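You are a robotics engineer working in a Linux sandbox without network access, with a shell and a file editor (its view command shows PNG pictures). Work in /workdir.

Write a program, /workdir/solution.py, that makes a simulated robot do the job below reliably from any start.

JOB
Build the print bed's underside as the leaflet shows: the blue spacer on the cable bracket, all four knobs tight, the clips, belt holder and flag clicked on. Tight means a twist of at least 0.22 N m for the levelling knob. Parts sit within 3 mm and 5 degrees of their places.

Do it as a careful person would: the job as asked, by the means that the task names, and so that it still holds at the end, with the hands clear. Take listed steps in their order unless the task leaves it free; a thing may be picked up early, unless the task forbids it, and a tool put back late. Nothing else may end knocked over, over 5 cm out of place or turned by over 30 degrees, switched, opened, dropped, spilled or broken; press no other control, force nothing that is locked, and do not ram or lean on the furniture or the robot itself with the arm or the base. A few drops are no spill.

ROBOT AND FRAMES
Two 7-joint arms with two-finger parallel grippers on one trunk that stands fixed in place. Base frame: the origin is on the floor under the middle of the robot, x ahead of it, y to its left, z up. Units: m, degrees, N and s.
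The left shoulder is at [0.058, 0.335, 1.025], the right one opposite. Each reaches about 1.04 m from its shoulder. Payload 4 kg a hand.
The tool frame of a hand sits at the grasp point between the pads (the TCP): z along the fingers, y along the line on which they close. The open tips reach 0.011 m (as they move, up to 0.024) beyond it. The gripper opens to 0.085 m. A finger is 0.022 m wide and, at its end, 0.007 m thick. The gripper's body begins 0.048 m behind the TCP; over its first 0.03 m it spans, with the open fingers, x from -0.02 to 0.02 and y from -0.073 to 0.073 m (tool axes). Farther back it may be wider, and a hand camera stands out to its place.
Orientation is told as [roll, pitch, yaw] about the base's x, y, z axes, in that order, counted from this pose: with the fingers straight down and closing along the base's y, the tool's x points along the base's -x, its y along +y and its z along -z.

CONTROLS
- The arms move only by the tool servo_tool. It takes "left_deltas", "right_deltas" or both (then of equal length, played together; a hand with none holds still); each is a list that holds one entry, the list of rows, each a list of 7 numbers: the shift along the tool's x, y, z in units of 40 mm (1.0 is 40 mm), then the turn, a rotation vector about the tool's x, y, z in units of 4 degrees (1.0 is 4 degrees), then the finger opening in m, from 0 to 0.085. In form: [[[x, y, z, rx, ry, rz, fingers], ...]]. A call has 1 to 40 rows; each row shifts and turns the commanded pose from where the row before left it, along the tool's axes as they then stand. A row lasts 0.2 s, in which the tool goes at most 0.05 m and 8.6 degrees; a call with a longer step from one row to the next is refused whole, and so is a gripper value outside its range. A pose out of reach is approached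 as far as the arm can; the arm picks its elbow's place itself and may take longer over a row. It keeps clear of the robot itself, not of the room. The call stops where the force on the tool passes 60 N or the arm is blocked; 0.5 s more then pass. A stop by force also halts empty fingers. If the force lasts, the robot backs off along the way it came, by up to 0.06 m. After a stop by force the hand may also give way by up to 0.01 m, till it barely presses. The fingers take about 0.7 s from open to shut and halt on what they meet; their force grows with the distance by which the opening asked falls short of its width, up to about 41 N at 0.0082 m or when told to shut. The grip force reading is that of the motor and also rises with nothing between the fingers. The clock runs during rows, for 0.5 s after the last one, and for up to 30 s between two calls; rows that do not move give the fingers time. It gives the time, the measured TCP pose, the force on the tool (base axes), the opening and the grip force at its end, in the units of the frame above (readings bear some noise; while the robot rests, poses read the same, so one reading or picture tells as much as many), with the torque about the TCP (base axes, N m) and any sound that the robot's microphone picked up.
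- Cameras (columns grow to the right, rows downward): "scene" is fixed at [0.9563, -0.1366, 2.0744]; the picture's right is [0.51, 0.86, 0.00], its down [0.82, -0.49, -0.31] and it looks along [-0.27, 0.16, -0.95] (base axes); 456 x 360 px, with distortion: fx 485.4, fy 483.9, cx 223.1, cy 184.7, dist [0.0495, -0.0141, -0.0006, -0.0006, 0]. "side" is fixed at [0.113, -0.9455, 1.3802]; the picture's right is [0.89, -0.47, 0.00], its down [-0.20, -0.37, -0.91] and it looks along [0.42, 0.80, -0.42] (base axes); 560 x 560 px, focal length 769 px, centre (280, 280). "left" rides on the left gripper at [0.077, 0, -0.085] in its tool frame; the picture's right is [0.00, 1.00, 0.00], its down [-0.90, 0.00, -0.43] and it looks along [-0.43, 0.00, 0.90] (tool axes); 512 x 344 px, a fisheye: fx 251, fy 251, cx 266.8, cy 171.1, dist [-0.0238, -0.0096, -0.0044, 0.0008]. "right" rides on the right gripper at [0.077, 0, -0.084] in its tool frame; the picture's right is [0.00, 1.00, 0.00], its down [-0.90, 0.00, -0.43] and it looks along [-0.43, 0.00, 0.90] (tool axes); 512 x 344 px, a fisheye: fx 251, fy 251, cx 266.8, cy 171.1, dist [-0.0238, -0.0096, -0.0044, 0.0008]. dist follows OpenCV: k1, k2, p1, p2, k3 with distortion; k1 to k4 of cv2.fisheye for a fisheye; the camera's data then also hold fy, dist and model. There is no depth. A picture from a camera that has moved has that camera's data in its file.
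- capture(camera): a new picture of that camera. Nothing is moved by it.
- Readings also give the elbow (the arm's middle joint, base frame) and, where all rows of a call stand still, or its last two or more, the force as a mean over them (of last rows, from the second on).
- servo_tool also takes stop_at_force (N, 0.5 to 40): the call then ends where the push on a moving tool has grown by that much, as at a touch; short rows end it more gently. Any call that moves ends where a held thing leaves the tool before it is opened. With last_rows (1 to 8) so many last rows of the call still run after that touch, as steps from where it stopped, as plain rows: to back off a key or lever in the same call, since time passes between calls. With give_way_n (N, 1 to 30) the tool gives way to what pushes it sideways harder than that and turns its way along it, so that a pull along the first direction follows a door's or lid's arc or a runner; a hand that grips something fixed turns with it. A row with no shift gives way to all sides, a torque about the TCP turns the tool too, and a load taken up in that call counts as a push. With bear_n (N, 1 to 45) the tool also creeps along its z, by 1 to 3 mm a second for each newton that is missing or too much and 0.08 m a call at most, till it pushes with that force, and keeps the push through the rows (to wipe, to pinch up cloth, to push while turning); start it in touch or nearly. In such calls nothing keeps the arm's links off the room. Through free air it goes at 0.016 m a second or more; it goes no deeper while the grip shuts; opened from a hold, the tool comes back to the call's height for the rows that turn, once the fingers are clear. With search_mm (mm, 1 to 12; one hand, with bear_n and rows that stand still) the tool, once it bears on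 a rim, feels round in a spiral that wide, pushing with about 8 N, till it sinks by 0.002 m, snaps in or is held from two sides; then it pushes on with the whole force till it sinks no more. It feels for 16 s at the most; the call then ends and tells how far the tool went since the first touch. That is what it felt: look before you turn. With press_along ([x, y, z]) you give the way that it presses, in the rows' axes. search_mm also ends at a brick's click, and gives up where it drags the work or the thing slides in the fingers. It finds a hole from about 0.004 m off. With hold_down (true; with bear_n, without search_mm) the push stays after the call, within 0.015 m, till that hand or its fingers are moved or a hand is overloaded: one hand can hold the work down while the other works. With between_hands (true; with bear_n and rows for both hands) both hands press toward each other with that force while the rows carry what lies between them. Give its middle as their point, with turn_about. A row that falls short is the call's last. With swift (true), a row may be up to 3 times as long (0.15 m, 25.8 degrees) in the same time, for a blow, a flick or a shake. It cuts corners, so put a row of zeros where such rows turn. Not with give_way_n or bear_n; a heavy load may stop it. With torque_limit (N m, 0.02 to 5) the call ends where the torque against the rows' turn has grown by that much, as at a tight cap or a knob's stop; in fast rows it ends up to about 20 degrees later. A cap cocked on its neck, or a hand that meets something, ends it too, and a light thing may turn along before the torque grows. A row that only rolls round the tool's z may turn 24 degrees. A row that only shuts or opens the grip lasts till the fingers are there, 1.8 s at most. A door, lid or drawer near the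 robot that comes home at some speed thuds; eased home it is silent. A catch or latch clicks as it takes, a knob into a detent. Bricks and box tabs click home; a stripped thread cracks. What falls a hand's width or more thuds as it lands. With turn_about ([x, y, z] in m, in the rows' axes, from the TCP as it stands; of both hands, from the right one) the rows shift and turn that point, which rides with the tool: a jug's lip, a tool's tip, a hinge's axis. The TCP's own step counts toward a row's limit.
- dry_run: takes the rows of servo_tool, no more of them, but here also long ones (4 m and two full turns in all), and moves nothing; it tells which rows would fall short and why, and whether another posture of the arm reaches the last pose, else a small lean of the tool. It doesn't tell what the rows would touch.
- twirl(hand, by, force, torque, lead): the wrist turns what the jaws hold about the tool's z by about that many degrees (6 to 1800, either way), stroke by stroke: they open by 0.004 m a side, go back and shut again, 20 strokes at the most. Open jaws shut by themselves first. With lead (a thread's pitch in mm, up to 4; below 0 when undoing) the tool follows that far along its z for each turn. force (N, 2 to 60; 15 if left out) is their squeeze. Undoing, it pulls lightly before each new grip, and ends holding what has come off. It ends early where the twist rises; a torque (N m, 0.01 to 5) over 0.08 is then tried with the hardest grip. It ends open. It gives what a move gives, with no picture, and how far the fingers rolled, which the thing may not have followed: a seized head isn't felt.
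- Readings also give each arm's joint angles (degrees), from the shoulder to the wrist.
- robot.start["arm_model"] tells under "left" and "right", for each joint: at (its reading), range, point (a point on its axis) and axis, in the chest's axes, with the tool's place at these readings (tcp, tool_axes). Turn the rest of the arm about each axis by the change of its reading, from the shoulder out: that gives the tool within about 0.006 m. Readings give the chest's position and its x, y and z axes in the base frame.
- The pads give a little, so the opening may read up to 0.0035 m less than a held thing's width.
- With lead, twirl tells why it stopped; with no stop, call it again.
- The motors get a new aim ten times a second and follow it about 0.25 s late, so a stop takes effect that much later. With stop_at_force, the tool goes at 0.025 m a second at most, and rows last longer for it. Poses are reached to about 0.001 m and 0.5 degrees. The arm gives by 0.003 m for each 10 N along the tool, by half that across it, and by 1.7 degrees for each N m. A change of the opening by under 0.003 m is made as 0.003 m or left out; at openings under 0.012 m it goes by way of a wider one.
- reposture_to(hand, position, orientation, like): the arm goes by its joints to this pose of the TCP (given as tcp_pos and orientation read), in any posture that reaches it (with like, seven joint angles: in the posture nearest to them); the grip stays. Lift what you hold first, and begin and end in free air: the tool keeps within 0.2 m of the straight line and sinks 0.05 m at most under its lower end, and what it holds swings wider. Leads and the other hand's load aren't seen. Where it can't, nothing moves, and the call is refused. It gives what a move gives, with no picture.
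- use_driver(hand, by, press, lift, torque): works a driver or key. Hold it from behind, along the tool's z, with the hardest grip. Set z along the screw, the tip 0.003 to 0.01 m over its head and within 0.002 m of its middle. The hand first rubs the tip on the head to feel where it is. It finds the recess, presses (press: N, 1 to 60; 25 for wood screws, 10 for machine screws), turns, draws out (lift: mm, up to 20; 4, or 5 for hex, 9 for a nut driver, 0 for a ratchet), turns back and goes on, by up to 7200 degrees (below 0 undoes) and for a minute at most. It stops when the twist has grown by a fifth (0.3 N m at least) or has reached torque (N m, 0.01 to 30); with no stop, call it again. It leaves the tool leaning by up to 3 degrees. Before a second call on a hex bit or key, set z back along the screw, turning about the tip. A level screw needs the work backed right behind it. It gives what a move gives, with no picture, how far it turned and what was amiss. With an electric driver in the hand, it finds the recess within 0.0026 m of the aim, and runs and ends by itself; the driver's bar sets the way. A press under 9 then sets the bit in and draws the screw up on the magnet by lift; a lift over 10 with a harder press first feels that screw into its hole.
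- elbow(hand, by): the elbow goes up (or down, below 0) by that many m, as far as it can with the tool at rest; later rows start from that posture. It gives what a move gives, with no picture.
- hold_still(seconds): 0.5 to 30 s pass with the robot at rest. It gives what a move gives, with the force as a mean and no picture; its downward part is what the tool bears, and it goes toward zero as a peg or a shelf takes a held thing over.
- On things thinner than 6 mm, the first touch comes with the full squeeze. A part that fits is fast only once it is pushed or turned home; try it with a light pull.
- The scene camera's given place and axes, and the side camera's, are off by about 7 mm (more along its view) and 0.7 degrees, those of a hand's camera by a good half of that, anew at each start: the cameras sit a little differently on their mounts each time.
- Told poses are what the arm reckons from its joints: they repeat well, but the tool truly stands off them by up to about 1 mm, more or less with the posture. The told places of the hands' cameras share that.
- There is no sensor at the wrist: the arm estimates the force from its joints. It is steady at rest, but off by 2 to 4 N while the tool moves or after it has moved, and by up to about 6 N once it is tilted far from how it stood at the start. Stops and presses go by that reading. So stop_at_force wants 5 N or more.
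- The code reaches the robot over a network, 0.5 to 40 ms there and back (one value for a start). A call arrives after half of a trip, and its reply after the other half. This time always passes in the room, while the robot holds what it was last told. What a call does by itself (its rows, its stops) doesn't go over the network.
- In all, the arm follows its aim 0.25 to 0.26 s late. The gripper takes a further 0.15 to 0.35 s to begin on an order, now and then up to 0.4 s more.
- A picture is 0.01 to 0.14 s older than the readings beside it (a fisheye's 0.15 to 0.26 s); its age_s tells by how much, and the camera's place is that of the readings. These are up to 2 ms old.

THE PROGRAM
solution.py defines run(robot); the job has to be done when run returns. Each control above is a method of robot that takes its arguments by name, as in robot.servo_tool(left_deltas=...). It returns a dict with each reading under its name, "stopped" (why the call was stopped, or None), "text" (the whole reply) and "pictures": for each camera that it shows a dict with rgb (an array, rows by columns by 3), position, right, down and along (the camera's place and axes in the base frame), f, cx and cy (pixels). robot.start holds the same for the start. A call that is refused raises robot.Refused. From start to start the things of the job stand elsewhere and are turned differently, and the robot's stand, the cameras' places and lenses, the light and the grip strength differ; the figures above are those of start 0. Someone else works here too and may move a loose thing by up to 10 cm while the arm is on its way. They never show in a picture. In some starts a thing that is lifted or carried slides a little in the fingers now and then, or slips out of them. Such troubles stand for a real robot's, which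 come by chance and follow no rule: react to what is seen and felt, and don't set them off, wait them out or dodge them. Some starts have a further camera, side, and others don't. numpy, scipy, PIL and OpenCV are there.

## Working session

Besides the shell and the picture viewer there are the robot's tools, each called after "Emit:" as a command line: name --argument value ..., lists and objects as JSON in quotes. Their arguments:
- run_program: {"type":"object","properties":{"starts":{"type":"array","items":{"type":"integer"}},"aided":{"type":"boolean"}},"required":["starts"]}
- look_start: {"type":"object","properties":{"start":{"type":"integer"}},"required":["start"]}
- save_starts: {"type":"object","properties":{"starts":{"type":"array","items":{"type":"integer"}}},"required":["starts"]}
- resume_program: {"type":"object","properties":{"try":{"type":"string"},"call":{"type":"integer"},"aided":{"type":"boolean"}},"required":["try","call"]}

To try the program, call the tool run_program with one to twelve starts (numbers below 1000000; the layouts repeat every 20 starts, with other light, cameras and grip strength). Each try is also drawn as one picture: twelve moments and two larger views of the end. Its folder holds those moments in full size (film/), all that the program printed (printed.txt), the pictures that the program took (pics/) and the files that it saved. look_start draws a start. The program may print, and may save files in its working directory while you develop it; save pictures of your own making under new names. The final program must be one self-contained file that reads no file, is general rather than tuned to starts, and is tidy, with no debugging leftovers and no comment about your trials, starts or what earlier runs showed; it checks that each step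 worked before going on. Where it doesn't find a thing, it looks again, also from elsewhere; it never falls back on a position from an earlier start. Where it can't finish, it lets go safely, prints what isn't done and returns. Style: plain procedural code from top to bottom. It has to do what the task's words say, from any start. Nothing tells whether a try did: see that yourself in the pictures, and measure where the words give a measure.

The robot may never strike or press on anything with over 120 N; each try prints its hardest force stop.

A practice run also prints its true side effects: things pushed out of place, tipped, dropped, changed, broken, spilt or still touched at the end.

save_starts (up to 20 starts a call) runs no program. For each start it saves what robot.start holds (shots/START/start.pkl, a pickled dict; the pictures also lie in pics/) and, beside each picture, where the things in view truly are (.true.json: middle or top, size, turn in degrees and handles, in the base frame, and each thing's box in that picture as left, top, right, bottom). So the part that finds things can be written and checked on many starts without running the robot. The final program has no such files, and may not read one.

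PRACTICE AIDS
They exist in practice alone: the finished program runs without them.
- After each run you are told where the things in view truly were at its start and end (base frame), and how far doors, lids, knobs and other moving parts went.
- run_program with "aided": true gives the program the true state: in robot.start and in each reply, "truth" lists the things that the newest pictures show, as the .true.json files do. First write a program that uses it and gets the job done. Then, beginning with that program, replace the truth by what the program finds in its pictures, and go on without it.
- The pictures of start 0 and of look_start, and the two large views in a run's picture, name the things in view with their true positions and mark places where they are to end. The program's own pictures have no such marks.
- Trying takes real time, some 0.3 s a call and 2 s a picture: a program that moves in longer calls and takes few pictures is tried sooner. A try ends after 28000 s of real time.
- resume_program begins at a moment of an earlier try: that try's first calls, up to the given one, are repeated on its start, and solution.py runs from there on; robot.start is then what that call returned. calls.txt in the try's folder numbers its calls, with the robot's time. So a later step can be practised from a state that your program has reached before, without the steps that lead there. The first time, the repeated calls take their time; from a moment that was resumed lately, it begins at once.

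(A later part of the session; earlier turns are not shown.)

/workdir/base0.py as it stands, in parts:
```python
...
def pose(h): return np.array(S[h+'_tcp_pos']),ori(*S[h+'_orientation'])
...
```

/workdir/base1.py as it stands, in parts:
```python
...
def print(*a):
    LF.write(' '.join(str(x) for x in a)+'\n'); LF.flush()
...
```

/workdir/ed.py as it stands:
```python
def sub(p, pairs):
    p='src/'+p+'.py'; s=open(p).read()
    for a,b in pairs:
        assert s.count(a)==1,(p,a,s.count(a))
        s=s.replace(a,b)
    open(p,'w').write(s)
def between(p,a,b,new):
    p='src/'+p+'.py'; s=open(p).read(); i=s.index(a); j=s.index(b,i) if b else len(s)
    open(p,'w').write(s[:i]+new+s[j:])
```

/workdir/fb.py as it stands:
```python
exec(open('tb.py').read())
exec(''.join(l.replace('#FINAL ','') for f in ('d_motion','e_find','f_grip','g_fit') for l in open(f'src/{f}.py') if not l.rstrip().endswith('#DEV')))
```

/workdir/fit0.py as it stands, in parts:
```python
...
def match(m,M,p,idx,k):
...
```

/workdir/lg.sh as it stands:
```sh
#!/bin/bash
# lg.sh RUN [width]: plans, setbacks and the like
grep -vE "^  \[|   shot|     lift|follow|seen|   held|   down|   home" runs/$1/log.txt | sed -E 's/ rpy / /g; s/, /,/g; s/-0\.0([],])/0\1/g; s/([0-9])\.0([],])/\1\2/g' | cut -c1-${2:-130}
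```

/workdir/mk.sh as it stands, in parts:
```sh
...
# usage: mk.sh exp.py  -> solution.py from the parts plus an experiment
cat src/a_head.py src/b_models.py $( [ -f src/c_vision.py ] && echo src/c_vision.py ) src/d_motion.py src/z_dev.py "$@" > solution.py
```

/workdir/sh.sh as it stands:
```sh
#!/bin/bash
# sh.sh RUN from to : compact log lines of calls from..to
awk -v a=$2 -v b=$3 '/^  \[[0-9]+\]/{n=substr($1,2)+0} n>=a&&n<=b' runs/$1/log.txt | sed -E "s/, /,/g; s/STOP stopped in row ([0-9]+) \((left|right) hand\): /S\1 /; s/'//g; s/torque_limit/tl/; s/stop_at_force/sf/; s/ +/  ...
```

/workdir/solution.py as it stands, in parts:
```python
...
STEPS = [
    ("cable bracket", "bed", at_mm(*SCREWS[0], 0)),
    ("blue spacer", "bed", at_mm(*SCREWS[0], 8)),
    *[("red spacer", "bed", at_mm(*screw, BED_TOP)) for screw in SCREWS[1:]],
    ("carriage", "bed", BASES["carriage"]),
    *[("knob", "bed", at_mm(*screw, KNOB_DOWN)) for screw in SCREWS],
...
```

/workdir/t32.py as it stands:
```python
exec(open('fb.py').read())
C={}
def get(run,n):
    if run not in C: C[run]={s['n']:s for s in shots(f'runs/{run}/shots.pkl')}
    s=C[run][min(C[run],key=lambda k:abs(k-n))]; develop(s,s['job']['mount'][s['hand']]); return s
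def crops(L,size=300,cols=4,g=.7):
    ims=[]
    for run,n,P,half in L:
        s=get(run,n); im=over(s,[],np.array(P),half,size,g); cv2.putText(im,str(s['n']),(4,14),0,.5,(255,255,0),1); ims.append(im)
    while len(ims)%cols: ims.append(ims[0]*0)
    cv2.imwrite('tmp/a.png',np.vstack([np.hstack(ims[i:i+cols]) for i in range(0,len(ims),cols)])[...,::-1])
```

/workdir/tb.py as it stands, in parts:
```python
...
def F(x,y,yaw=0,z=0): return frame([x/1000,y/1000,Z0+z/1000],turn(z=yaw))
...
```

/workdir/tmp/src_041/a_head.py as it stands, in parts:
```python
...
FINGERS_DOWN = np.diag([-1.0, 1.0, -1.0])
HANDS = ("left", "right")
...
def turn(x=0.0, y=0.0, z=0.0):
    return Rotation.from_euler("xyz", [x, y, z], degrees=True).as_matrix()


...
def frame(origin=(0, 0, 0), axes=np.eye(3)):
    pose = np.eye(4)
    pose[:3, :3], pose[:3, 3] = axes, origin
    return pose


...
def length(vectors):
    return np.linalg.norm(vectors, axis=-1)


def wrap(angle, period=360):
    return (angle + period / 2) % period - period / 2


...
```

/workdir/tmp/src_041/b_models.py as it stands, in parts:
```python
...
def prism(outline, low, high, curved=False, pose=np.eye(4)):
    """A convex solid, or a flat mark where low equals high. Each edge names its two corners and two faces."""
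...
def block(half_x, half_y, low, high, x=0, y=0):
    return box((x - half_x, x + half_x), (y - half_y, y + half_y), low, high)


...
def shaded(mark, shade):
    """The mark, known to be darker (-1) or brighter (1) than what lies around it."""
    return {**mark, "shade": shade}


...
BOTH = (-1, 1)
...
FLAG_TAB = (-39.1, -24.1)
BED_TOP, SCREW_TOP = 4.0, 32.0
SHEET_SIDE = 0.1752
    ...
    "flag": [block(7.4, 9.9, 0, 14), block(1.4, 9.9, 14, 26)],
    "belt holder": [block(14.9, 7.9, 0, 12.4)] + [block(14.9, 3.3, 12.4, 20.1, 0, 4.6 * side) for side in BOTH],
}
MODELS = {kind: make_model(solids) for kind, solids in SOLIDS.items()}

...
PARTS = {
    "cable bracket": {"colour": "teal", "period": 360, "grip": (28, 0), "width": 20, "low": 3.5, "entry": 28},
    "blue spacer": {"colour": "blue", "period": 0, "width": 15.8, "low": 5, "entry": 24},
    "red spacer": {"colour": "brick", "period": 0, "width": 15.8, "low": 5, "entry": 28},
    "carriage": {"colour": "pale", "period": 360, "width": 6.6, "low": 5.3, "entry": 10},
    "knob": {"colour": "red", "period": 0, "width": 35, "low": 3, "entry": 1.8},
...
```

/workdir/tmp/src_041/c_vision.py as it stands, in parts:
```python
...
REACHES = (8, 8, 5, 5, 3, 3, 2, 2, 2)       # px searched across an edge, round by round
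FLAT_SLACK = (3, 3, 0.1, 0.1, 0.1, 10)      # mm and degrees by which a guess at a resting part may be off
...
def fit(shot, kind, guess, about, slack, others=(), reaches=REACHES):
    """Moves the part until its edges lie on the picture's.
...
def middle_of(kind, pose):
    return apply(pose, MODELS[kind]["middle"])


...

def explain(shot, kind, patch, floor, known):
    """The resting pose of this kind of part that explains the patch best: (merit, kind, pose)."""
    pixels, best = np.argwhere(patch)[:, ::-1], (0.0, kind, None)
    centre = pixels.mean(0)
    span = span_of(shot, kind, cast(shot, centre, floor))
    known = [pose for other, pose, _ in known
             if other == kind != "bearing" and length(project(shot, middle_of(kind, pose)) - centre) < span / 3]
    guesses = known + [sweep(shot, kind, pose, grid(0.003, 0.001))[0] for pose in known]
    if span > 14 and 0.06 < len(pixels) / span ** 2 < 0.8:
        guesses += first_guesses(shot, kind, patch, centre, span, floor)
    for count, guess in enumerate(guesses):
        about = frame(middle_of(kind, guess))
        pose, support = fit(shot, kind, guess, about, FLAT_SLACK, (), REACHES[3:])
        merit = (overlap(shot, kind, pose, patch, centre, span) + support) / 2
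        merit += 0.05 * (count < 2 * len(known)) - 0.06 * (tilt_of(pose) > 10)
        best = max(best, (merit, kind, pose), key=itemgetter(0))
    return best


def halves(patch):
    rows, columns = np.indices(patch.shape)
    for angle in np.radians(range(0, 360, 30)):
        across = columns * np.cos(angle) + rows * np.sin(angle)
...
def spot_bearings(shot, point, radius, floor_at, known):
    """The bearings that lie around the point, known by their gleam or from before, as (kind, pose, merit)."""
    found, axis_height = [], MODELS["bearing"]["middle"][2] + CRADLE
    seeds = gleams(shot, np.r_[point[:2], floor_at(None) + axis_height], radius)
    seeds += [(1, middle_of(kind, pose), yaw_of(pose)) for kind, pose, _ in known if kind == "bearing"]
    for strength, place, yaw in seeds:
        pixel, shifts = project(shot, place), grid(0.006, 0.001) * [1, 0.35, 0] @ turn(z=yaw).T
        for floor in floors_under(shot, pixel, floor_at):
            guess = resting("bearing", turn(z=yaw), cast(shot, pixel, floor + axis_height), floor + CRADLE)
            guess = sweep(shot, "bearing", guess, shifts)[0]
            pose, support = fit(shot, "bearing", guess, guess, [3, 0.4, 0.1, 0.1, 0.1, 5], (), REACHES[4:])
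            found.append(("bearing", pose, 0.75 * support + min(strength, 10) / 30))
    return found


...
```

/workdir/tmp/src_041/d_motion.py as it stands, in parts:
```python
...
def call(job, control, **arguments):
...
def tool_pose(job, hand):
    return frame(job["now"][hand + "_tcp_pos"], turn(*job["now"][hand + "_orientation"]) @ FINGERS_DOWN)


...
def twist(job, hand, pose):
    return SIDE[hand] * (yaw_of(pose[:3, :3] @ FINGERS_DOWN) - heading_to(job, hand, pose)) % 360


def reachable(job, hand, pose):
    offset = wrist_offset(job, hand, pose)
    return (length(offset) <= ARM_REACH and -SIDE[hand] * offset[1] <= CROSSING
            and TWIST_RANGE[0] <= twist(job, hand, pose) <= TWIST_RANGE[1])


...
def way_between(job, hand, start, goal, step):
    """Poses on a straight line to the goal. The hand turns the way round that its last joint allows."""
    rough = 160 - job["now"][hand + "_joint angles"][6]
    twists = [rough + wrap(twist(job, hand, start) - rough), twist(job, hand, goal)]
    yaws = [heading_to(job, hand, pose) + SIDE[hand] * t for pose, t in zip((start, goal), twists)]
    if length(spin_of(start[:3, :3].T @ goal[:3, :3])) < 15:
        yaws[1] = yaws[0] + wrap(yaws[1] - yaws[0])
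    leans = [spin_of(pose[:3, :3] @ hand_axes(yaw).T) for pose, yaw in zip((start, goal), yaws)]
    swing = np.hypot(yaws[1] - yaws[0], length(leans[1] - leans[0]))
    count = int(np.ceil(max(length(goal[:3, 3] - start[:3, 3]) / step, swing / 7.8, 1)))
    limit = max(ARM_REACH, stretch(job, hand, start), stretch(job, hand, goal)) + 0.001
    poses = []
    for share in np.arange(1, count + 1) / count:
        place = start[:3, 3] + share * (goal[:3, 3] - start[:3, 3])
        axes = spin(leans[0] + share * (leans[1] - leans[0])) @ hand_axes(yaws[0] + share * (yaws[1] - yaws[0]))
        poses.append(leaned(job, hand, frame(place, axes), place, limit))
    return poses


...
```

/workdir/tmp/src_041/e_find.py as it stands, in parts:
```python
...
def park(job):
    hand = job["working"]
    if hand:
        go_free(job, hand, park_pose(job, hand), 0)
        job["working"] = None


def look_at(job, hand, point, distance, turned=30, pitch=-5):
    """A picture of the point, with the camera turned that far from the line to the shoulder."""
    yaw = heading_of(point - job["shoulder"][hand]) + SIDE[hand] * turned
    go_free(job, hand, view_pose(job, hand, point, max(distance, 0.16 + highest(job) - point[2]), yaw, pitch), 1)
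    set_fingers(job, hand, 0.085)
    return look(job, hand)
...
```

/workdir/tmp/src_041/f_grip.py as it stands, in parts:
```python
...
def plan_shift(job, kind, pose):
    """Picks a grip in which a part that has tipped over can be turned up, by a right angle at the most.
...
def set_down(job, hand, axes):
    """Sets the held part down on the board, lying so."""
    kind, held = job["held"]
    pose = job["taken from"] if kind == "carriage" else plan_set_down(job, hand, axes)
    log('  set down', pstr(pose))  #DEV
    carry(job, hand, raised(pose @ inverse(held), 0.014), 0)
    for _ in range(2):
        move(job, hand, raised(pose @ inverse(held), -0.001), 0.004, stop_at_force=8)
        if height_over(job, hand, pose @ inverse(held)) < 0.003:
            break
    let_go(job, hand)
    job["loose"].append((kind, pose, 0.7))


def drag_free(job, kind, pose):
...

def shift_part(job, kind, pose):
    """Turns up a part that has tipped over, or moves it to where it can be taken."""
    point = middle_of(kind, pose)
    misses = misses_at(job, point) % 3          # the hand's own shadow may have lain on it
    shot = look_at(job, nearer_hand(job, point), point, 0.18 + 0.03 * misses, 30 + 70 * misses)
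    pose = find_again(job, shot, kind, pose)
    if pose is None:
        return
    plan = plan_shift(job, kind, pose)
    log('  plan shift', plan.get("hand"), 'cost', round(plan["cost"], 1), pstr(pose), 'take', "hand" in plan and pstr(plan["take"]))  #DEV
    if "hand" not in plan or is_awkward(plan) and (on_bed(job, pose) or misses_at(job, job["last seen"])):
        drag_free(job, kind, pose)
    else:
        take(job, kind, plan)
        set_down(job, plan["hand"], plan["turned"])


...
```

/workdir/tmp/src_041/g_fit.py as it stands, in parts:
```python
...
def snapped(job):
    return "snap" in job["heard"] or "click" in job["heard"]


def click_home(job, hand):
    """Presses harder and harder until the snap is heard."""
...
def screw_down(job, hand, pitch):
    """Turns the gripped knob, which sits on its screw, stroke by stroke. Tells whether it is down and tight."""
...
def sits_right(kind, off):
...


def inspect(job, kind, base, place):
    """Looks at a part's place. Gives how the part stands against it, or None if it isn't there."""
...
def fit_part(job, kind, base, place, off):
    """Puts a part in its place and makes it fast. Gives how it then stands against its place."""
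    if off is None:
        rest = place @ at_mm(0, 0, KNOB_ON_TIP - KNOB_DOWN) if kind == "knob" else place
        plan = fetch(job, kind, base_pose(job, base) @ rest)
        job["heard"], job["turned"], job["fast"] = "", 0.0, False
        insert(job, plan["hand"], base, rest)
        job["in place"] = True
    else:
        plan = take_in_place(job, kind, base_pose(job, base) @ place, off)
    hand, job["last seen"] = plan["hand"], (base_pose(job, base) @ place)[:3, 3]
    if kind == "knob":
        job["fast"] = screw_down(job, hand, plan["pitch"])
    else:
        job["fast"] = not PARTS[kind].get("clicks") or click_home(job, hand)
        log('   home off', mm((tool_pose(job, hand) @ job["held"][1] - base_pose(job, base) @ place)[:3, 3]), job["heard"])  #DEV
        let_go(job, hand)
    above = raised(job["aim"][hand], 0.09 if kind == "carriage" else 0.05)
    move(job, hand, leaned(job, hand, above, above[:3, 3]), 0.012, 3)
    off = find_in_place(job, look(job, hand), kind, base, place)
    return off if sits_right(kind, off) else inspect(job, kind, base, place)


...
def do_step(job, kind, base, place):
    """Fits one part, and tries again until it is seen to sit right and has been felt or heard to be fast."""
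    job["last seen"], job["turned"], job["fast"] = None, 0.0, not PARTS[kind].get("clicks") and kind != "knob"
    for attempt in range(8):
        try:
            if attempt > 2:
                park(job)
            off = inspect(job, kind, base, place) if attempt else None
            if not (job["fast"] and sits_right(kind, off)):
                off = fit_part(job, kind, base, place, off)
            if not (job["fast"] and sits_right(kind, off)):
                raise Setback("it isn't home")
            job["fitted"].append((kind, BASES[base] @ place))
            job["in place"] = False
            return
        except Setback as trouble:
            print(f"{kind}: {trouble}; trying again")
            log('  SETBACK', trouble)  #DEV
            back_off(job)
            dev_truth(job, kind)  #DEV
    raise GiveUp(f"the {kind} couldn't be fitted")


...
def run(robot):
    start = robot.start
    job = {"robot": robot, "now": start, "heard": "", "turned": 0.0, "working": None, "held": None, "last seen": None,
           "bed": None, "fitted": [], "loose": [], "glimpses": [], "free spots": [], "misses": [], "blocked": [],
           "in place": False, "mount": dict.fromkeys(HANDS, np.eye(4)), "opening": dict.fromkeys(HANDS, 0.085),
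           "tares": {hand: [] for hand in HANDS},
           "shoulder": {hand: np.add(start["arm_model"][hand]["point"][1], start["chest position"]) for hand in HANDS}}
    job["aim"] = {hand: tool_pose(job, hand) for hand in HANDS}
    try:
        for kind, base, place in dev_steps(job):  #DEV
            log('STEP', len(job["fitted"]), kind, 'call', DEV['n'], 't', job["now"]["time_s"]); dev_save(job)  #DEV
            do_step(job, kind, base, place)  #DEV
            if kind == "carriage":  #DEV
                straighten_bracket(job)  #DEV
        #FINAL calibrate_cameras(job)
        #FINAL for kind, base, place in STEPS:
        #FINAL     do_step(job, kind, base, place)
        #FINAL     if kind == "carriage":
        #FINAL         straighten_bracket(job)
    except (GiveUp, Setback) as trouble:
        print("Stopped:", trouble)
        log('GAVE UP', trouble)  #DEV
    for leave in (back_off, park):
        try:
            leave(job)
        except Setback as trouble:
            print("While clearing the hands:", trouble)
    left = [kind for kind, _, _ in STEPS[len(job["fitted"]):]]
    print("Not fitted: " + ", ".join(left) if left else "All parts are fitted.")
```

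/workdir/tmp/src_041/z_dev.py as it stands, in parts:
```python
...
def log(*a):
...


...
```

```bash
cd /workdir && cat > t54.py <<'EOF'
exec(open('fb.py').read())
import re,glob
job={'shoulder':{'left':np.array([.058,.335,1.025]),'right':np.array([.058,-.335,1.025])}}
for f in sorted(glob.glob('runs/03[05]_start*/log.txt')+glob.glob('runs/02[18]_start*/log.txt')+glob.glob('runs/041_start*/log.txt')):
    D={'l':[], 'r':[]}; lim=0
    for l in open(f):
        m=re.match(r'  \[(\d+)\] t\S+ ([lr]) .*?\[([-\d., ]+)\] \[([-\d., ]+)\] F.* q7 (-?\d+)',l)
        if m:
            h={'l':'left','r':'right'}[m[2]]
            P=frame(np.array(eval(m[3]))/1000,turn(*eval(m[4]))@FINGERS_DOWN)
            D[m[2]].append(wrap(160-int(m[5])-twist(job,h,P))); lim+='at its end' in l
    r={h:np.percentile(v,[0,50,100]).round().astype(int).tolist() for h,v in D.items()}
    if max(abs(np.array(list(r.values()))).ravel())>32 or lim or f.endswith('30/log.txt'): print(f[5:-8],r,lim)
EOF
python t54.py; cat o3.py; cat build.py
```

```text
021_start1 {'l': [-16, -12, 20], 'r': [-82, -23, 2]} 0
021_start2 {'l': [-39, -18, 6], 'r': [-28, -8, 63]} 0
021_start4 {'l': [-49, -18, 7], 'r': [-30, -15, 4]} 0
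021_start6 {'l': [-27, -14, 60], 'r': [-26, -9, 33]} 0
021_start8 {'l': [-18, -10, 12], 'r': [-27, -4, 36]} 0
028_start26 {'l': [-30, -14, 9], 'r': [-33, -19, 26]} 0
028_start27 {'l': [-42, -12, 20], 'r': [-41, -18, 6]} 0
028_start30 {'l': [-77, -23, 8], 'r': [-35, -19, 6]} 0
028_start31 {'l': [-21, -11, 13], 'r': [-42, -15, 7]} 1
028_start33 {'l': [-60, -20, 11], 'r': [-20, -14, 6]} 0
030_start101 {'l': [-22, -16, 3], 'r': [-33, -11, 32]} 0
030_start102 {'l': [-26, -18, -4], 'r': [-31, -10, 36]} 0
030_start105 {'l': [-61, -17, 9], 'r': [-26, -7, 20]} 0
030_start106 {'l': [-19, -15, 10], 'r': [-28, -9, 38]} 0
030_start108 {'l': [-60, -17, 12], 'r': [-26, -5, 29]} 0
030_start109 {'l': [-61, -19, 6], 'r': [-29, -6, 33]} 0
030_start110 {'l': [-18, -13, 10], 'r': [-33, -9, 35]} 0
030_start111 {'l': [-23, -17, 8], 'r': [-33, -5, 69]} 0
035_start128 {'l': [-61, -13, 14], 'r': [-32, -7, 80]} 0
035_start129 {'l': [-27, -20, -3], 'r': [-28, -10, 35]} 0
035_start130 {'l': [-22, -17, 1], 'r': [-24, -12, 19]} 0
035_start131 {'l': [-20, -15, 8], 'r': [-32, -10, 38]} 0
035_start133 {'l': [-22, -17, 0], 'r': [-35, -11, 27]} 0
035_start134 {'l': [-21, -15, 12], 'r': [-27, -9, 36]} 0
035_start135 {'l': [-23, -17, 1], 'r': [-33, -9, 32]} 0
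035_start136 {'l': [-61, -18, 8], 'r': [-30, -8, 23]} 0
035_start137 {'l': [-62, -19, 10], 'r': [-32, -6, 35]} 0
035_start138 {'l': [-17, -13, 11], 'r': [-18, -9, 35]} 0
035_start139 {'l': [-27, -17, 8], 'r': [-33, -8, 73]} 0
041_start147 {'l': [-62, -22, 6], 'r': [-19, -11, 11]} 0
041_start149 {'l': [-61, -19, 14], 'r': [-16, -10, 9]} 0
041_start34 {'l': [-16, -11, 32], 'r': [-36, -23, -6]} 0
041_start35 {'l': [-19, -12, 32], 'r': [-37, -18, -2]} 0
041_start36 {'l': [-23, -14, 18], 'r': [-33, -18, -2]} 0
041_start37 {'l': [-17, 129, 149], 'r': [-13, -12, -5]} 24


def dev_order(job):
    """one step of an o2 run, from any call of it"""
    STEPS[:] = STEPS[:7] + STEPS[10:]
    del STEPS[len(job['fitted']) + 1:]
    job['aim'] = {hand: tool_pose(job, hand) for hand in HANDS}
    job['working'] = min(HANDS, key=lambda hand: job['aim'][hand][2, 3])
    job['loose'] = [t for t in job['loose'] if t[0] != STEPS[-1][0]]
    job['opening'] = {hand: min(0.085, round(job['now'][hand + '_finger_gap'], 3)) for hand in HANDS}
    survey(job, job['bed'][:3, 3] + [0, 0.2 * (len(STEPS) == 6 and job['aim']['left'][1, 3] > 0.5), 0], 30)
"""build.py [final | RUN STEP]"""
import sys,re,pickle,glob
from ld import shots
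src=''.join(open(f).read() for f in sorted(glob.glob('src/[a-y]_*.py')))
if sys.argv[1:]==['final']:
    src=''.join(l.replace('#FINAL ','') for l in src.splitlines(True) if not l.rstrip().endswith('#DEV'))
else:
    src+=open('src/z_dev.py').read()
    if len(sys.argv)>2 and sys.argv[1]!="-":
        st=[s for s in shots(f'runs/{sys.argv[1]}/states.pkl') if len(s[1]['fitted'])==int(sys.argv[2])][0]
        src=src.replace('RESUME = None',f'RESUME = "{pickle.dumps(st).hex()}"'); print('resume at call',st[0])
    for f in sys.argv[3:]: src+=open(f).read()
open('solution.py','w').write(src); compile(src,'solution.py','exec'); print(len(src.splitlines()),'lines')
```

```bash
cd /workdir && python - <<'EOF'
from ed import *
sub('d_motion',[('''def reachable(job, hand, pose):''','''def twist_of_wrist(job, hand):
    """The twist, told roughly by the arm's last joint."""
    return 160 - job["now"][hand + "_joint angles"][6]


def out_of_posture(job, hand):
    """Whether the arm has swung into another posture, as it may when its last joint runs into an end."""
    return abs(wrap(twist_of_wrist(job, hand) - twist(job, hand, tool_pose(job, hand)))) > 90


def reachable(job, hand, pose):'''),
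('''    rough = 160 - job["now"][hand + "_joint angles"][6]
''','''    rough = twist_of_wrist(job, hand)
''')])
sub('e_find',[('''        job["working"] = None


def look_at''','''        job["working"] = None
        if out_of_posture(job, hand):
            call(job, "reposture_to", hand=hand, position=job["now"][hand + "_tcp_pos"],
                 orientation=job["now"][hand + "_orientation"], like=job["posture"][hand])
            job["aim"][hand] = tool_pose(job, hand)


def look_at''')])
sub('g_fit',[('''            if attempt > 2:
''','''            if attempt > 2 or job["working"] and out_of_posture(job, job["working"]):
'''),
('''           "tares": {hand: [] for hand in HANDS},
''','''           "tares": {hand: [] for hand in HANDS}, "posture": {hand: start[hand + "_joint angles"] for hand in HANDS},
'''),
('''           "in place": False, "mount": dict.fromkeys(HANDS, np.eye(4)), "opening": dict.fromkeys(HANDS, 0.085),
''','''           "in place": False, "laid": None, "mount": dict.fromkeys(HANDS, np.eye(4)),
           "opening": dict.fromkeys(HANDS, 0.085),
'''),
('''    if kind == "knob":
        job["fast"] = screw_down(job, hand, plan["pitch"])
    else:
        job["fast"] = not PARTS[kind].get("clicks") or click_home(job, hand)
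''','''    if kind == "knob":
        job["fast"] = felt_down = screw_down(job, hand, plan["pitch"])
    else:
        job["fast"] = not PARTS[kind].get("clicks") or click_home(job, hand)
        felt_down = snapped(job) or (tool_pose(job, hand) @ job["held"][1])[2, 3] < job["last seen"][2] + 0.002
'''),
('''    return off if sits_right(kind, off) else inspect(job, kind, base, place)''','''    return off if felt_down and sits_right(kind, off) else inspect(job, kind, base, place)''')])
sub('f_grip',[('''    job["loose"].append((kind, pose, 0.7))
''','''    job["loose"].append((kind, pose, 0.7))
    job["laid"] = pose
'''),
('''def shift_part(job, kind, pose):''','''def as_laid(job, kind, pose):
    """A lying part's ends may look alike. One that the hand has just laid there points the way it was laid."""
    laid, middle = job["laid"], middle_of(kind, pose)
    if laid is not None and length(middle_of(kind, laid) - middle) < 0.006 and laid[:2, 2] @ pose[:2, 2] < -0.9:
        return frame(middle, turn(z=180)) @ frame(-middle) @ pose
    return pose


def shift_part(job, kind, pose):'''),
('''    plan = plan_shift(job, kind, pose)
''','''    plan = plan_shift(job, kind, as_laid(job, kind, pose) if kind == "belt holder" else pose)
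''')])
sub('c_vision',[('''    for strength, place, yaw in seeds:
        pixel, shifts''','''    clips = [(kind, pose) for kind, pose, _ in known if kind == "clip"]        # a bearing can roll under one
    for strength, place, yaw in seeds:
        pixel, shifts'''),
('''[3, 0.4, 0.1, 0.1, 0.1, 5], (), REACHES[4:])''','''[3, 0.4, 0.1, 0.1, 0.1, 5], clips, REACHES[4:])''')])
EOF
grep -n -A8 '^def run' src/g_fit.py; grep -n "^STEP 13" runs/041_start36/log.txt; ./sh.sh 041_start36 575 580 100 | grep -v "lift\|seen\|follow"
```

```text
333:def run(robot):
334-    start = robot.start
335-    job = {"robot": robot, "now": start, "heard": "", "turned": 0.0, "working": None, "held": None, "last seen": None,
336-           "bed": None, "fitted": [], "loose": [], "glimpses": [], "free spots": [], "misses": [], "blocked": [],
337-           "in place": False, "laid": None, "mount": dict.fromkeys(HANDS, np.eye(4)),
338-           "opening": dict.fromkeys(HANDS, 0.085),
339-           "tares": {hand: [] for hand in HANDS}, "posture": {hand: start[hand + "_joint angles"] for hand in HANDS},
340-           "shoulder": {hand: np.add(start["arm_model"][hand]["point"][1], start["chest position"]) for hand in HANDS}}
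341-    job["aim"] = {hand: tool_pose(job, hand) for hand in HANDS}
1039:STEP 13 belt holder call 546 t 1049.5
 [575] t1113.7 r 26 [618.1,-12.3,911.4] [0.1,-0.1,-1.4] F [-0.4,-0.2,3.1] Tz 0.05 g 41.6 0.1 q7 136 
 [576] t1115.3 r 2 [618.1,-12.4,911.6] [0.1,-0.1,-1.4] F [-0.6,-0.2,3.1] Tz 0.05 g 84.8 0.1 q7 136 
 shot 577 right
 [578] t1117.6 r 4 [619.3,-71.2,854.7] [0.1,-4.9,-5.6] F [0.6,0.1,0.6] Tz -0.05 g 84.8 0.0 q7 130 
 [579] t1118.5 r 2 [619.2,-71.2,854.7] [0.0,-4.9,-5.6] F [0.6,0.2,0.8] Tz -0.06 g 84.8 0.0 q7 130 
 shot 580 right
 plan shift right cost 46.5 [630.2,-78.5,756.9] rpy [90.0,0.0,124.3] take [636.2,-74.5,775.9] rpy [1
```

```bash
cd /workdir && python - <<'EOF'
from ed import *
sub('g_fit',[('''           "in place": False, "laid": None, "mount": dict.fromkeys(HANDS, np.eye(4)),
           "opening": dict.fromkeys(HANDS, 0.085),
           "tares": {hand: [] for hand in HANDS}, "posture": {hand: start[hand + "_joint angles"] for hand in HANDS},
''','''           "in place": False, "laid": None, "tares": {hand: [] for hand in HANDS},
           "mount": dict.fromkeys(HANDS, np.eye(4)), "opening": dict.fromkeys(HANDS, 0.085),
           "posture": {hand: start[hand + "_joint angles"] for hand in HANDS},
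''')])
EOF
cat > o6.py <<'EOF'


def dev_order(job):
    del STEPS[6:]
    job['aim'] = {hand: tool_pose(job, hand) for hand in HANDS}
    job['working'] = 'left'
    job['posture']['left'] = [-27.6, 19.5, -65.9, 88.2, 17.8, 83.9, 141.0]
    job['opening'] = {hand: min(0.085, round(job['now'][hand + '_finger_gap'], 3)) for hand in HANDS}
    print(job['now']['left_joint angles'], job['now']['left_elbow'])


_park = park


def park(job):
    _park(job)
    print('parked', job['now']['left_joint angles'], job['now']['left_elbow'])
EOF
python build.py 041_start37 5 o6.py
```

```text
resume at call 238
1998 lines
```

Emit:
resume_program --try "041_start37" --call 238

```text
start 37: the program ran to its end; ended at 500 s after 19 calls; force stops 0; side effects: none; picture: runs/042_start37/film.png
truly, at the start (base frame, m): cable bracket middle [0.827, 0.209, 0.758], turned -180.0 degrees; short bed spacer middle [0.777, 0.225, 0.756], turned -90.0 degrees; long bed spacer middle [0.73, 0.225, 0.758], turned -90.0 degrees; long bed spacer middle [0.683, 0.225, 0.758], turned -90.0 degrees; long bed spacer middle [0.636, 0.225, 0.758], turned -90.0 degrees; bed carriage middle [0.715, 0.363, 0.767], turned -90.0 degrees; linear bearing middle [0.769, -0.213, 0.76], turned -90.0 degrees; linear bearing middle [0.769, -0.273, 0.76], turned -90.0 degrees; linear bearing middle [0.701, -0.273, 0.76], turned -90.0 degrees; levelling knob middle [0.771, -0.073, 0.757], turned -90.0 degrees; levelling knob middle [0.771, -0.143, 0.757], turned -90.0 degrees; levelling knob middle [0.701, -0.073, 0.757], turned -90.0 degrees; levelling knob middle [0.701, -0.143, 0.757], turned -90.0 degrees; bearing clip middle [0.637, -0.202, 0.762], turned -90.0 degrees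; bearing clip middle [0.637, -0.272, 0.762], turned -90.0 degrees; bearing clip middle [0.701, -0.212, 0.762], turned -90.0 degrees
truly, at the end (base frame, m): cable bracket middle [0.782, 0.15, 0.758], turned -90.0 degrees; short bed spacer middle [0.765, 0.15, 0.764], turned -39.0 degrees; long bed spacer middle [0.616, 0.15, 0.762], turned 63.0 degrees; long bed spacer middle [0.765, 0.0, 0.762], turned 47.0 degrees; long bed spacer middle [0.615, 0.0, 0.762], turned -175.0 degrees; bed carriage middle [0.69, 0.075, 0.777], turned -90.0 degrees; linear bearing middle [0.769, -0.213, 0.76], turned -90.0 degrees; linear bearing middle [0.769, -0.273, 0.76], turned -90.0 degrees; linear bearing middle [0.701, -0.273, 0.76], turned -90.0 degrees; levelling knob middle [0.771, -0.073, 0.757], turned -90.0 degrees; levelling knob middle [0.771, -0.143, 0.757], turned -90.0 degrees; levelling knob middle [0.701, -0.073, 0.757], turned -90.0 degrees; levelling knob middle [0.701, -0.143, 0.757], turned -90.0 degrees; bearing clip middle [0.637, -0.202, 0.762], turned -90.0 degrees; bearing clip middle [0.637, -0.272, 0.762], turned -90.0 degrees; bearing clip middle [0.701, -0.212, 0.762], turned -90.0 degrees
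[55.5, 75.1, 84.5, 55.9, 105.4, -93.8, -150.0] [0.3009, 0.0001, 1.1271]
parked [-50.7, 14.1, -43.8, 99.2, 14.0, 67.5, 128.3] [0.1168, 0.4108, 1.4339]
parked [-39.1, 11.1, -28.8, 99.9, 9.4, 66.7, 132.3] [0.1171, 0.3839, 1.4381]
All parts are fitted.
```

```bash
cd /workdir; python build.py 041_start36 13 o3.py
```

```text
resume at call 546
1992 lines
```

Emit:
resume_program --try "041_start36" --call 577

```text
start 36: the program ran to its end; ended at 2004 s after 382 calls; force stops 0; side effects: none; picture: runs/043_start36/film.png
truly, at the start (base frame, m): cable bracket middle [0.827, 0.209, 0.758], turned -180.0 degrees; short bed spacer middle [0.777, 0.225, 0.756], turned -90.0 degrees; long bed spacer middle [0.73, 0.225, 0.758], turned -90.0 degrees; long bed spacer middle [0.683, 0.225, 0.758], turned -90.0 degrees; long bed spacer middle [0.636, 0.225, 0.758], turned -90.0 degrees; bed carriage middle [0.715, 0.363, 0.767], turned -90.0 degrees; linear bearing middle [0.769, -0.213, 0.76], turned -90.0 degrees; linear bearing middle [0.769, -0.273, 0.76], turned -90.0 degrees; linear bearing middle [0.701, -0.273, 0.76], turned -90.0 degrees; levelling knob middle [0.771, -0.073, 0.757], turned -90.0 degrees; levelling knob middle [0.771, -0.143, 0.757], turned -90.0 degrees; levelling knob middle [0.701, -0.073, 0.757], turned -90.0 degrees; levelling knob middle [0.701, -0.143, 0.757], turned -90.0 degrees; bearing clip middle [0.637, -0.202, 0.762], turned -90.0 degrees; bearing clip middle [0.637, -0.272, 0.762], turned -90.0 degrees; bearing clip middle [0.701, -0.212, 0.762], turned -90.0 degrees
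truly, at the end (base frame, m): cable bracket middle [0.784, 0.15, 0.758], turned -91.0 degrees; short bed spacer middle [0.768, 0.149, 0.764], turned -17.0 degrees; long bed spacer middle [0.766, 0.0, 0.762], turned -104.0 degrees; long bed spacer middle [0.616, 0.0, 0.762], turned -143.0 degrees; long bed spacer middle [0.618, 0.15, 0.762], turned 20.0 degrees; bed carriage middle [0.693, 0.075, 0.777], turned -90.0 degrees; linear bearing middle [0.719, 0.112, 0.786], turned -90.0 degrees; linear bearing middle [0.692, 0.037, 0.786], turned 91.0 degrees; linear bearing middle [0.667, 0.112, 0.786], turned -91.0 degrees; levelling knob middle [0.773, -0.073, 0.757], turned -90.0 degrees; levelling knob middle [0.773, -0.143, 0.757], turned -90.0 degrees; levelling knob middle [0.717, -0.044, 0.757], turned -66.0 degrees; levelling knob middle [0.766, -0.001, 0.783], turned -69.0 degrees; bearing clip middle [0.692, 0.038, 0.788], turned -90.0 degrees; bearing clip middle [0.719, 0.112, 0.788], turned -90.0 degrees; bearing clip middle [0.667, 0.112, 0.788], turned -90.0 degrees
belt holder: it doesn't go into its place; trying again
belt holder: it doesn't go into its place; trying again
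belt holder: it doesn't go into its place; trying again
belt holder: it doesn't go into its place; trying again
belt holder: it doesn't go into its place; trying again
All parts are fitted.
```

```bash
cd /workdir && ./lg.sh 043_start36
```

```text
STEP 13 belt holder call 550 t 1123.4
  plan shift right cost 46.5 [629.9,-78.6,756.9] [90,0,124.6] take [635.8,-74.5,775.9] [180,-10,34.6]
  set down [648.2,-73.9,756.9] [90,0,-95.4]
  plan shift right cost 13.5 [630,-72.1,756.9] [90,0,84.3] take [622.3,-71.3,772.2] [180,-60,-5.7]
  set down [638.2,-72.9,749] [0,0,84.3]
  plan left pitch 0 cost 2.9 0 take [637.8,-73.4,777.4] [180,0,173.5]
   pressed 14 off [0.2,-0.1,8]
   pressed 24 off [0,0,8]
   searched off [-0.6,2.7,7.8]
   pressed 14 off [-0.5,3,7.8]
   pressed 24 off [-0.7,3.1,7.8]
   pressed 14 off [0,-0.2,8]
   pressed 24 off [-0.2,0,8]
   searched off [-1.5,1.7,7.7]
   pressed 14 off [-1.5,2.2,7.7]
   pressed 24 off [-1.6,2.4,7.8]
   pressed 14 off [0.5,0.2,8]
   pressed 24 off [0.3,0.3,8.1]
   searched off [0.5,2.7,7.9]
   pressed 14 off [1.4,2.8,7.8]
   pressed 24 off [1.4,2.9,7.8]
  SETBACK it doesn't go into its place
  set down [683.4,225.5,749] [0,0,79.1]
   check belt holder 0.0 False
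   check belt holder 0.0 False
  plan left pitch 0 cost 2.7 0 take [683.5,225.6,777.4] [180,0,-10.9]
   pressed 14 off [0.1,-0.2,7.4]
   pressed 24 off [-0.1,-0.1,7.4]
   searched off [-2.1,-1.7,7]
   pressed 14 off [-2.2,-1.6,7]
   pressed 24 off [-2.3,-1.5,7]
   pressed 14 off [-0.1,-0.6,7.1]
   pressed 24 off [-0.3,-0.6,7.2]
   searched off [0.5,2,7]
   pressed 14 off [0.5,2.3,7.1]
   pressed 24 off [0.3,2.3,7.1]
   pressed 14 off [0.1,0.1,7.3]
   pressed 24 off [-0.1,0.1,7.4]
   searched off [-1.3,2.8,7.3]
   pressed 14 off [-1,3.3,7.3]
   pressed 24 off [-1.2,3.3,7.2]
  SETBACK it doesn't go into its place
  set down [683.5,225.6,749] [0,0,79.3]
   check belt holder 0.0 False
   check belt holder 0.0 False
  plan left pitch 0 cost 2.7 0 take [684.9,225.5,777.4] [180,0,-10.5]
   pressed 14 off [-0.1,-0.1,7.8]
   pressed 24 off [-0.3,0,7.8]
   searched off [0.5,2.8,7.9]
   pressed 14 off [0.5,3,7.9]
   pressed 24 off [0.4,3.1,8]
   pressed 14 off [0.5,-0.8,7.9]
   pressed 24 off [0.4,-0.8,7.9]
   searched off [0.6,2.2,7.7]
   pressed 14 off [0.6,2.2,7.8]
   pressed 24 off [0.4,2.2,7.8]
   pressed 14 off [0.5,0.2,7.8]
   pressed 24 off [0.4,0.2,7.9]
   searched off [-0.6,2.8,7.5]
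   pressed 14 off [-0.2,3.3,7.5]
   pressed 24 off [-0.5,3.4,7.5]
  SETBACK it doesn't go into its place
  set down [684.9,225.5,749] [0,0,79.3]
   check belt holder 0.0 False
   check belt holder 0.0 False
  plan left pitch 0 cost 2.7 0 take [684.6,226.4,777.4] [180,0,-11]
   pressed 14 off [0.1,-0.1,8.1]
   pressed 24 off [0,0.1,8.1]
   searched off [-2.1,-1.5,8.1]
   pressed 14 off [-1.9,-1.2,8]
   pressed 24 off [-2.1,-1.1,8.1]
   pressed 14 off [0.7,-0.1,8.1]
   pressed 24 off [0.5,0,8.1]
   searched off [-1.9,-2.2,8.1]
   pressed 14 off [-1.9,-1.9,8.1]
   pressed 24 off [-2,-1.7,8.1]
   pressed 14 off [-0.1,-0.2,8]
   pressed 24 off [-0.3,-0.1,8.1]
   searched off [-2.3,-3.4,8]
   pressed 14 off [-2.4,-2.7,8]
   pressed 24 off [-2.7,-2.6,8.1]
  SETBACK it doesn't go into its place
  set down [684.9,225.5,749] [0,0,79.8]
   check belt holder 0.0 False
   check belt holder 0.0 False
  plan left pitch 0 cost 2.7 0 take [685.3,226.4,777.4] [180,0,-11]
   pressed 14 off [-0.6,0,7.9]
   pressed 24 off [-0.8,0,7.9]
   searched off [-2.1,-3.6,7.9]
   pressed 14 off [-2.4,-3.1,8]
   pressed 24 off [-2.7,-2.8,8.2]
   pressed 14 off [0,-0.1,8.1]
   pressed 24 off [-0.1,0,8.1]
   searched off [-2.3,-2.4,8.3]
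   pressed 14 off [-2.4,-2.2,8.3]
   pressed 24 off [-2.7,-2.1,8.4]
   pressed 14 off [0.5,-0.4,8]
   pressed 24 off [0.3,-0.2,8.1]
   searched off [-2.2,-2.1,7.7]
   pressed 14 off [-2.2,-1.7,7.7]
   pressed 24 off [-2.5,-1.6,7.8]
  SETBACK it doesn't go into its place
  set down [684.9,225.5,749] [0,0,79.6]
   check belt holder 0.0 False
   check belt holder 0.0 False
  plan shift left cost 13.5 [684.4,226,769.1] [180,0,79.9] take [664.8,229.5,772.2] [180,-60,-10.1]
  set down [644.3,230.5,756.9] [-90,0,119.9]
  plan shift left cost 13.5 [627.1,220.4,756.8] [90,0,119.7] take [620.4,216.6,772.2] [180,-60,29.7]
  set down [635.6,225.5,749] [0,0,99.7]
  plan left pitch 0 cost 3.0 0 take [633.8,225.4,777.4] [-180,0,-169.2]
   pressed 14 off [0.1,0.1,6.3]
   pressed 24 off [-0.5,0.3,3.7]
   check belt holder 0.76 [0,0.2,-0.5] [-0.3,0,-0.8]
```

```bash
cd /workdir; cat > t55.py <<'EOF'
exec(open('t32.py').read())
import re
L=[];n=None;last=None
for l in open('runs/043_start36/log.txt'):
    m=re.match(r'   shot (\d+)',l)
    if m: n=int(m[1])
    m=re.search(r"'belt holder', \[([-\d., ]+)\], (-?\d+), (\d+), ([\d.]+)",l)
    if m and l.startswith('   seen'):
        L.append((n,np.r_[np.array(eval(m[1]))[:2]/1000,0.759],int(m[2]),int(m[3]),float(m[4])))
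print([(a[0],*a[2:]) for a in L])
import pickle; pickle.dump(L,open('tmp/h.pkl','wb'))
crops([('043_start36',a[0],a[1],0.028) for a in L[:21]],size=190,cols=7,g=1)
EOF
python t55.py; sed -n '/^def edges_in_view/,/^def sweep/p' src/c_vision.py
```

```text
[(550, -55, 90, 0.81), (554, 125, 90, 0.77), (563, 85, 90, 0.77), (566, 84, 90, 0.83), (575, 85, 0, 0.78), (578, 83, 0, 0.61), (636, 78, 0, 0.82), (638, 79, 0, 0.77), (696, 79, 0, 0.8), (698, 80, 0, 0.78), (757, 78, 0, 0.83), (759, 79, 0, 0.76), (818, 79, 0, 0.84), (820, 79, 0, 0.73), (879, 79, 0, 0.81), (881, 119, 180, 0.75), (884, 113, 180, 0.84), (887, 109, 180, 0.86), (896, 120, 90, 0.76), (899, 120, 90, 0.88), (908, 100, 0, 0.93), (910, 101, 0, 0.65)]
def edges_in_view(shot, kind, pose, others):
    """Which of the model's edge points the camera sees past the fingers and the other things."""
    model, eye = MODELS[kind], shot["camera"][:3, 3]
    sight = apply(inverse(pose), eye) - model["points"]
    front_a, front_b = (sight * model["face_a"]).sum(1) > 0, (sight * model["face_b"]).sum(1) > 0
    shown = np.where(model["curved"], front_a != front_b, front_a | front_b)
    index = np.flatnonzero(shown & in_picture(shot, project(shot, apply(pose, model["points"]))))
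    screens = [(gripper_solids(shot["gap"]), shot["tool"]), (model["solids"], pose)]
    for solids, place in screens + [(MODELS[other]["solids"], place) for other, place in others]:
        back = inverse(place)
        index = index[~behind(apply(back @ pose, model["points"][index]), apply(back, eye), solids)]
    return index


def across_edges(slopes, along):
    """The direction in the picture across each edge; on a mark it points outward."""
    across = np.einsum("nk,nkj->nj", along, slopes)[:, ::-1] * [-1, 1]
    return across / (length(across)[:, None] + 1e-9)


def edge_offsets(shot, kind, pose, index, reach):
    """Searches across the edges for the picture's own: the points, pixels to go, pixels per m and weights."""
    model = MODELS[kind]
    points, along = apply(pose, model["points"][index]), model["along"][index] @ pose[:3, :3].T
    pixels, slopes = project_with_slopes(shot, points)
    across = across_edges(slopes, along)
    tangent = across[:, ::-1] * [1, -1]
    steps = np.arange(-reach - 1, reach + 1.01, 0.25)
    line = pixels[:, None] + steps[:, None] * across[:, None]
    profile = sum(cv2.remap(shot["tone"], (line + k * tangent[:, None]).astype(np.float32), None, cv2.INTER_CUBIC)
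                  for k in (-1, 0, 1)) / 3
    change, steps = profile[:, 6:] - profile[:, :-6], steps[4:-4]
    contrast = length(change) * (change.sum(2) * model["shade"][index, None] <= 0)
    before, here, after = contrast[:, :-2], contrast[:, 1:-1], contrast[:, 2:]
    merit = ((here >= before) & (here > after)) * np.sqrt(here) * np.exp(-(steps / reach) ** 2)
    best = np.arange(len(points)), merit.argmax(1)
    fine = (before[best] - after[best]) / np.minimum(before[best] - 2 * here[best] + after[best], -1e-9)
    weight = np.clip((here[best] - 0.025) / 0.08, 0, 1) * (merit[best] > 0)
    return points, steps[best[1]] + fine.clip(-1, 1) / 8, np.einsum("nj,nkj->nk", across, slopes), weight


def rigid_slopes(points, slopes, about):
    """Pixels per mm and per degree of a small rigid move, given in the frame 'about'."""
    turning = np.cross(points - about[:3, 3], slopes)
    return np.c_[slopes @ about[:3, :3] / 1000, np.radians(turning @ about[:3, :3])]


def small_move(amounts, about):
    return about @ frame(amounts[:3] / 1000, spin(amounts[3:])) @ inverse(about)


def robust(offsets, weight, reach):
    return weight / (1 + (4 * offsets / (reach + 1)) ** 2) ** 2


def fit(shot, kind, guess, about, slack, others=(), reaches=REACHES):
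    """Moves the part until its edges lie on the picture's.

    slack is how far the guess is likely to be off, in mm and degrees in the frame 'about'.
    Gives the pose and the share of the part's edges that the picture bears out.
    """
    amounts, stiffness, pose, support = np.zeros(6), np.diag(1 / np.square(slack)), guess, 0.0
    for count, reach in enumerate(reaches):
        if count % 3 == 0:
            index = edges_in_view(shot, kind, pose, others)
        if len(index) < 15:
            return guess, 0.0
        points, offsets, slopes, weight = edge_offsets(shot, kind, pose, index, reach)
        support = float(np.mean(weight * np.exp(-(offsets / 0.9) ** 2)))
        slopes, weight = rigid_slopes(points, slopes, pose @ inverse(guess) @ about), robust(offsets, weight, reach)
        amounts += np.linalg.solve(slopes.T * weight @ slopes + stiffness,
                                   slopes.T * weight @ offsets - stiffness @ amounts)
        pose = small_move(amounts, about) @ guess
    return pose, support


def grid(side, step, heights=(0,)):
    ticks = np.arange(-side, side + step / 2, step)
    return np.array(list(product(ticks, ticks, heights)))


def sweep(shot, kind, guess, shifts, others=()):
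```

View /workdir/tmp/a.png

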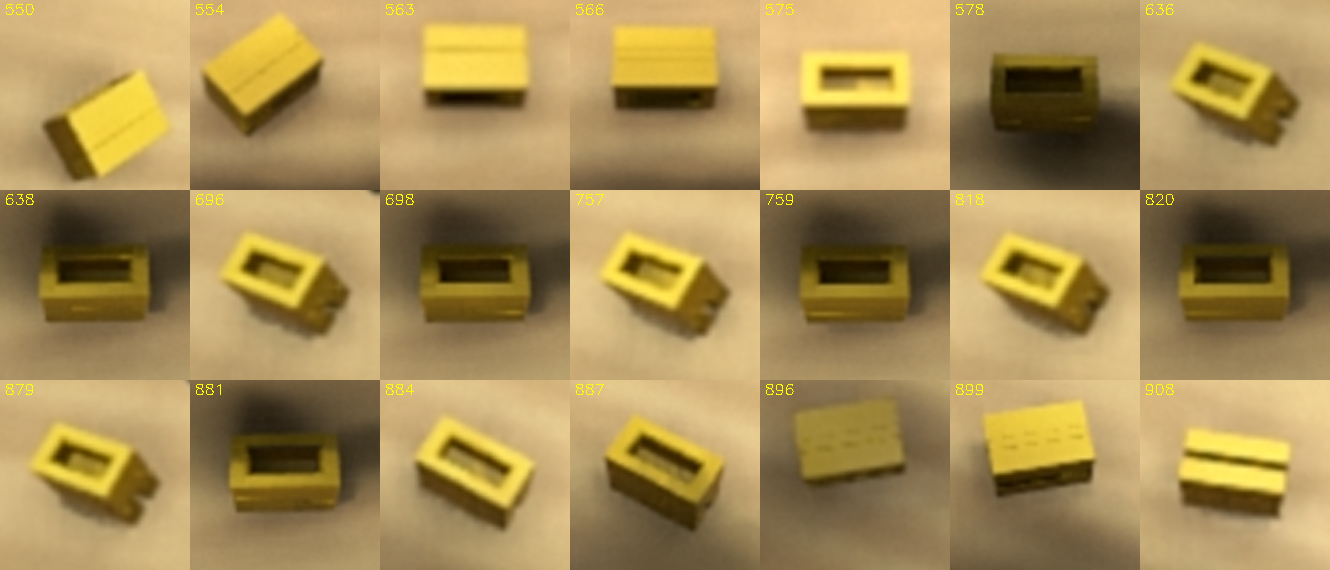

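```bash
cd /workdir && python - <<'EOF'
from ed import *
sub('b_models',[('''    "belt holder": [block(14.9, 7.9, 0, 12.4)] + [block(14.9, 3.3, 12.4, 20.1, 0, 4.6 * side) for side in BOTH],
''','''    "belt holder": [block(14.9, 7.9, 0, 12.4)] + [block(14.9, 3.3, 12.4, 20.1, 0, 4.6 * side) for side in BOTH]
                   + [shaded(prism(SOCKET, 0.1, 0.1, pose=frame(axes=turn(x=180))), -1)],
'''),
('''BED_TOP, SCREW_TOP''','''SOCKET = [(-10.3, -3.6), (10.3, -3.6), (10.3, 3.6), (-10.3, 3.6)]       # in the belt holder's foot
BED_TOP, SCREW_TOP''')])
EOF
cat > t56.py <<'EOF'
exec(open('t32.py').read())
import re,glob
k='belt holder'
def test(run):
    n=None;out=[]
    for l in open(f'runs/{run}/log.txt'):
        m=re.match(r'   shot (\d+)',l)
        if m: n=int(m[1])
        m=re.search(r"'belt holder', \[([-\d., ]+)\], (-?\d+), (\d+), ([\d.]+)",l)
        if m and l.startswith('   seen') and int(m[3]) in (0,90) and float(m[4])>.5:
            s=get(run,n); pose=frame(np.array(eval(m[1]))/1000,turn(int(m[3]),0,int(m[2])))
            mid=MODELS[k]['middle']; flip=pose@frame(mid,turn(x=180))@frame(-mid)
            a,b=[fit(s,k,p,frame(middle_of(k,p)),FLAT_SLACK,(),REACHES[3:])[1] for p in (pose,flip)]
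            out.append((n,int(m[3]),round(a,2),round(b-a,2)))
    C.clear()
    return out
print(test('043_start36'))
print([o for o in test('041_start36') if o[0]>570])
A=[]
for r in sorted(glob.glob('runs/035_start*')+glob.glob('runs/030_start*')):
    A+=[(r[5:],)+o for o in test(r[5:])]
d=np.array([a[-1] for a in A]); print(len(d),np.percentile(d,[0,10,50,90,99,100]))
print(sorted(A,key=lambda a:-a[-1])[:8])
EOF
timeout 560 python t56.py
```

```text
[(550, 90, 0.77, -0.03), (554, 90, 0.59, -0.0), (563, 90, 0.76, -0.12), (566, 90, 0.65, -0.0), (575, 0, 0.62, 0.19), (578, 0, 0.45, 0.16), (636, 0, 0.63, 0.17), (638, 0, 0.55, 0.19), (696, 0, 0.6, 0.15), (698, 0, 0.63, 0.14), (757, 0, 0.63, 0.13), (759, 0, 0.6, 0.12), (818, 0, 0.67, 0.13), (820, 0, 0.55, 0.1), (879, 0, 0.64, 0.15), (896, 90, 0.67, -0.06), (899, 90, 0.72, 0.1), (908, 0, 0.89, -0.19), (910, 0, 0.74, -0.23)]
[(580, 90, 0.58, -0.01), (589, 90, 0.69, -0.14), (592, 90, 0.67, 0.02), (601, 90, 0.69, -0.12), (604, 90, 0.7, 0.1), (613, 90, 0.67, -0.02), (616, 90, 0.63, -0.0), (625, 90, 0.71, -0.08), (628, 90, 0.66, 0.11), (637, 90, 0.78, -0.11)]
131 [-0.36 -0.28 -0.22 -0.19 -0.18 -0.17]
[('030_start101', 484, 0, 0.77, -0.17), ('030_start102', 572, 0, 0.73, -0.18), ('030_start105', 501, 0, 0.74, -0.18), ('030_start110', 36, 0, 0.86, -0.18), ('035_start129', 131, 0, 0.7, -0.18), ('035_start131', 570, 0, 0.67, -0.18), ('030_start108', 504, 0, 0.76, -0.19), ('030_start109', 484, 0, 0.76, -0.19)]
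```

```bash
cd /workdir && python - <<'EOF'
from ed import *
sub('c_vision',[('''def explain(shot, kind, patch, floor, known):''','''def right_end_up(shot, kind, pose):
    """The pose, or the one with foot and top changed over, which has the same outline, if the edges suit it better."""
    middle, about = MODELS[kind]["middle"], frame(middle_of(kind, pose))
    other = pose @ frame(middle, turn(x=180)) @ frame(-middle)
    other, support = fit(shot, kind, other, about, FLAT_SLACK, (), REACHES[3:])
    return other if support > fit(shot, kind, pose, about, FLAT_SLACK, (), REACHES[3:])[1] + 0.04 else pose


def explain(shot, kind, patch, floor, known):'''),
('''        best = max(best, (merit, kind, pose), key=itemgetter(0))
    return best


def halves''','''        best = max(best, (merit, kind, pose), key=itemgetter(0))
    if kind == "belt holder" and best[0] > 0:
        return best[0], kind, right_end_up(shot, kind, best[2])
    return best


def halves''')])
EOF
python build.py 041_start36 13 o3.py
```

```text
resume at call 546
2004 lines
```

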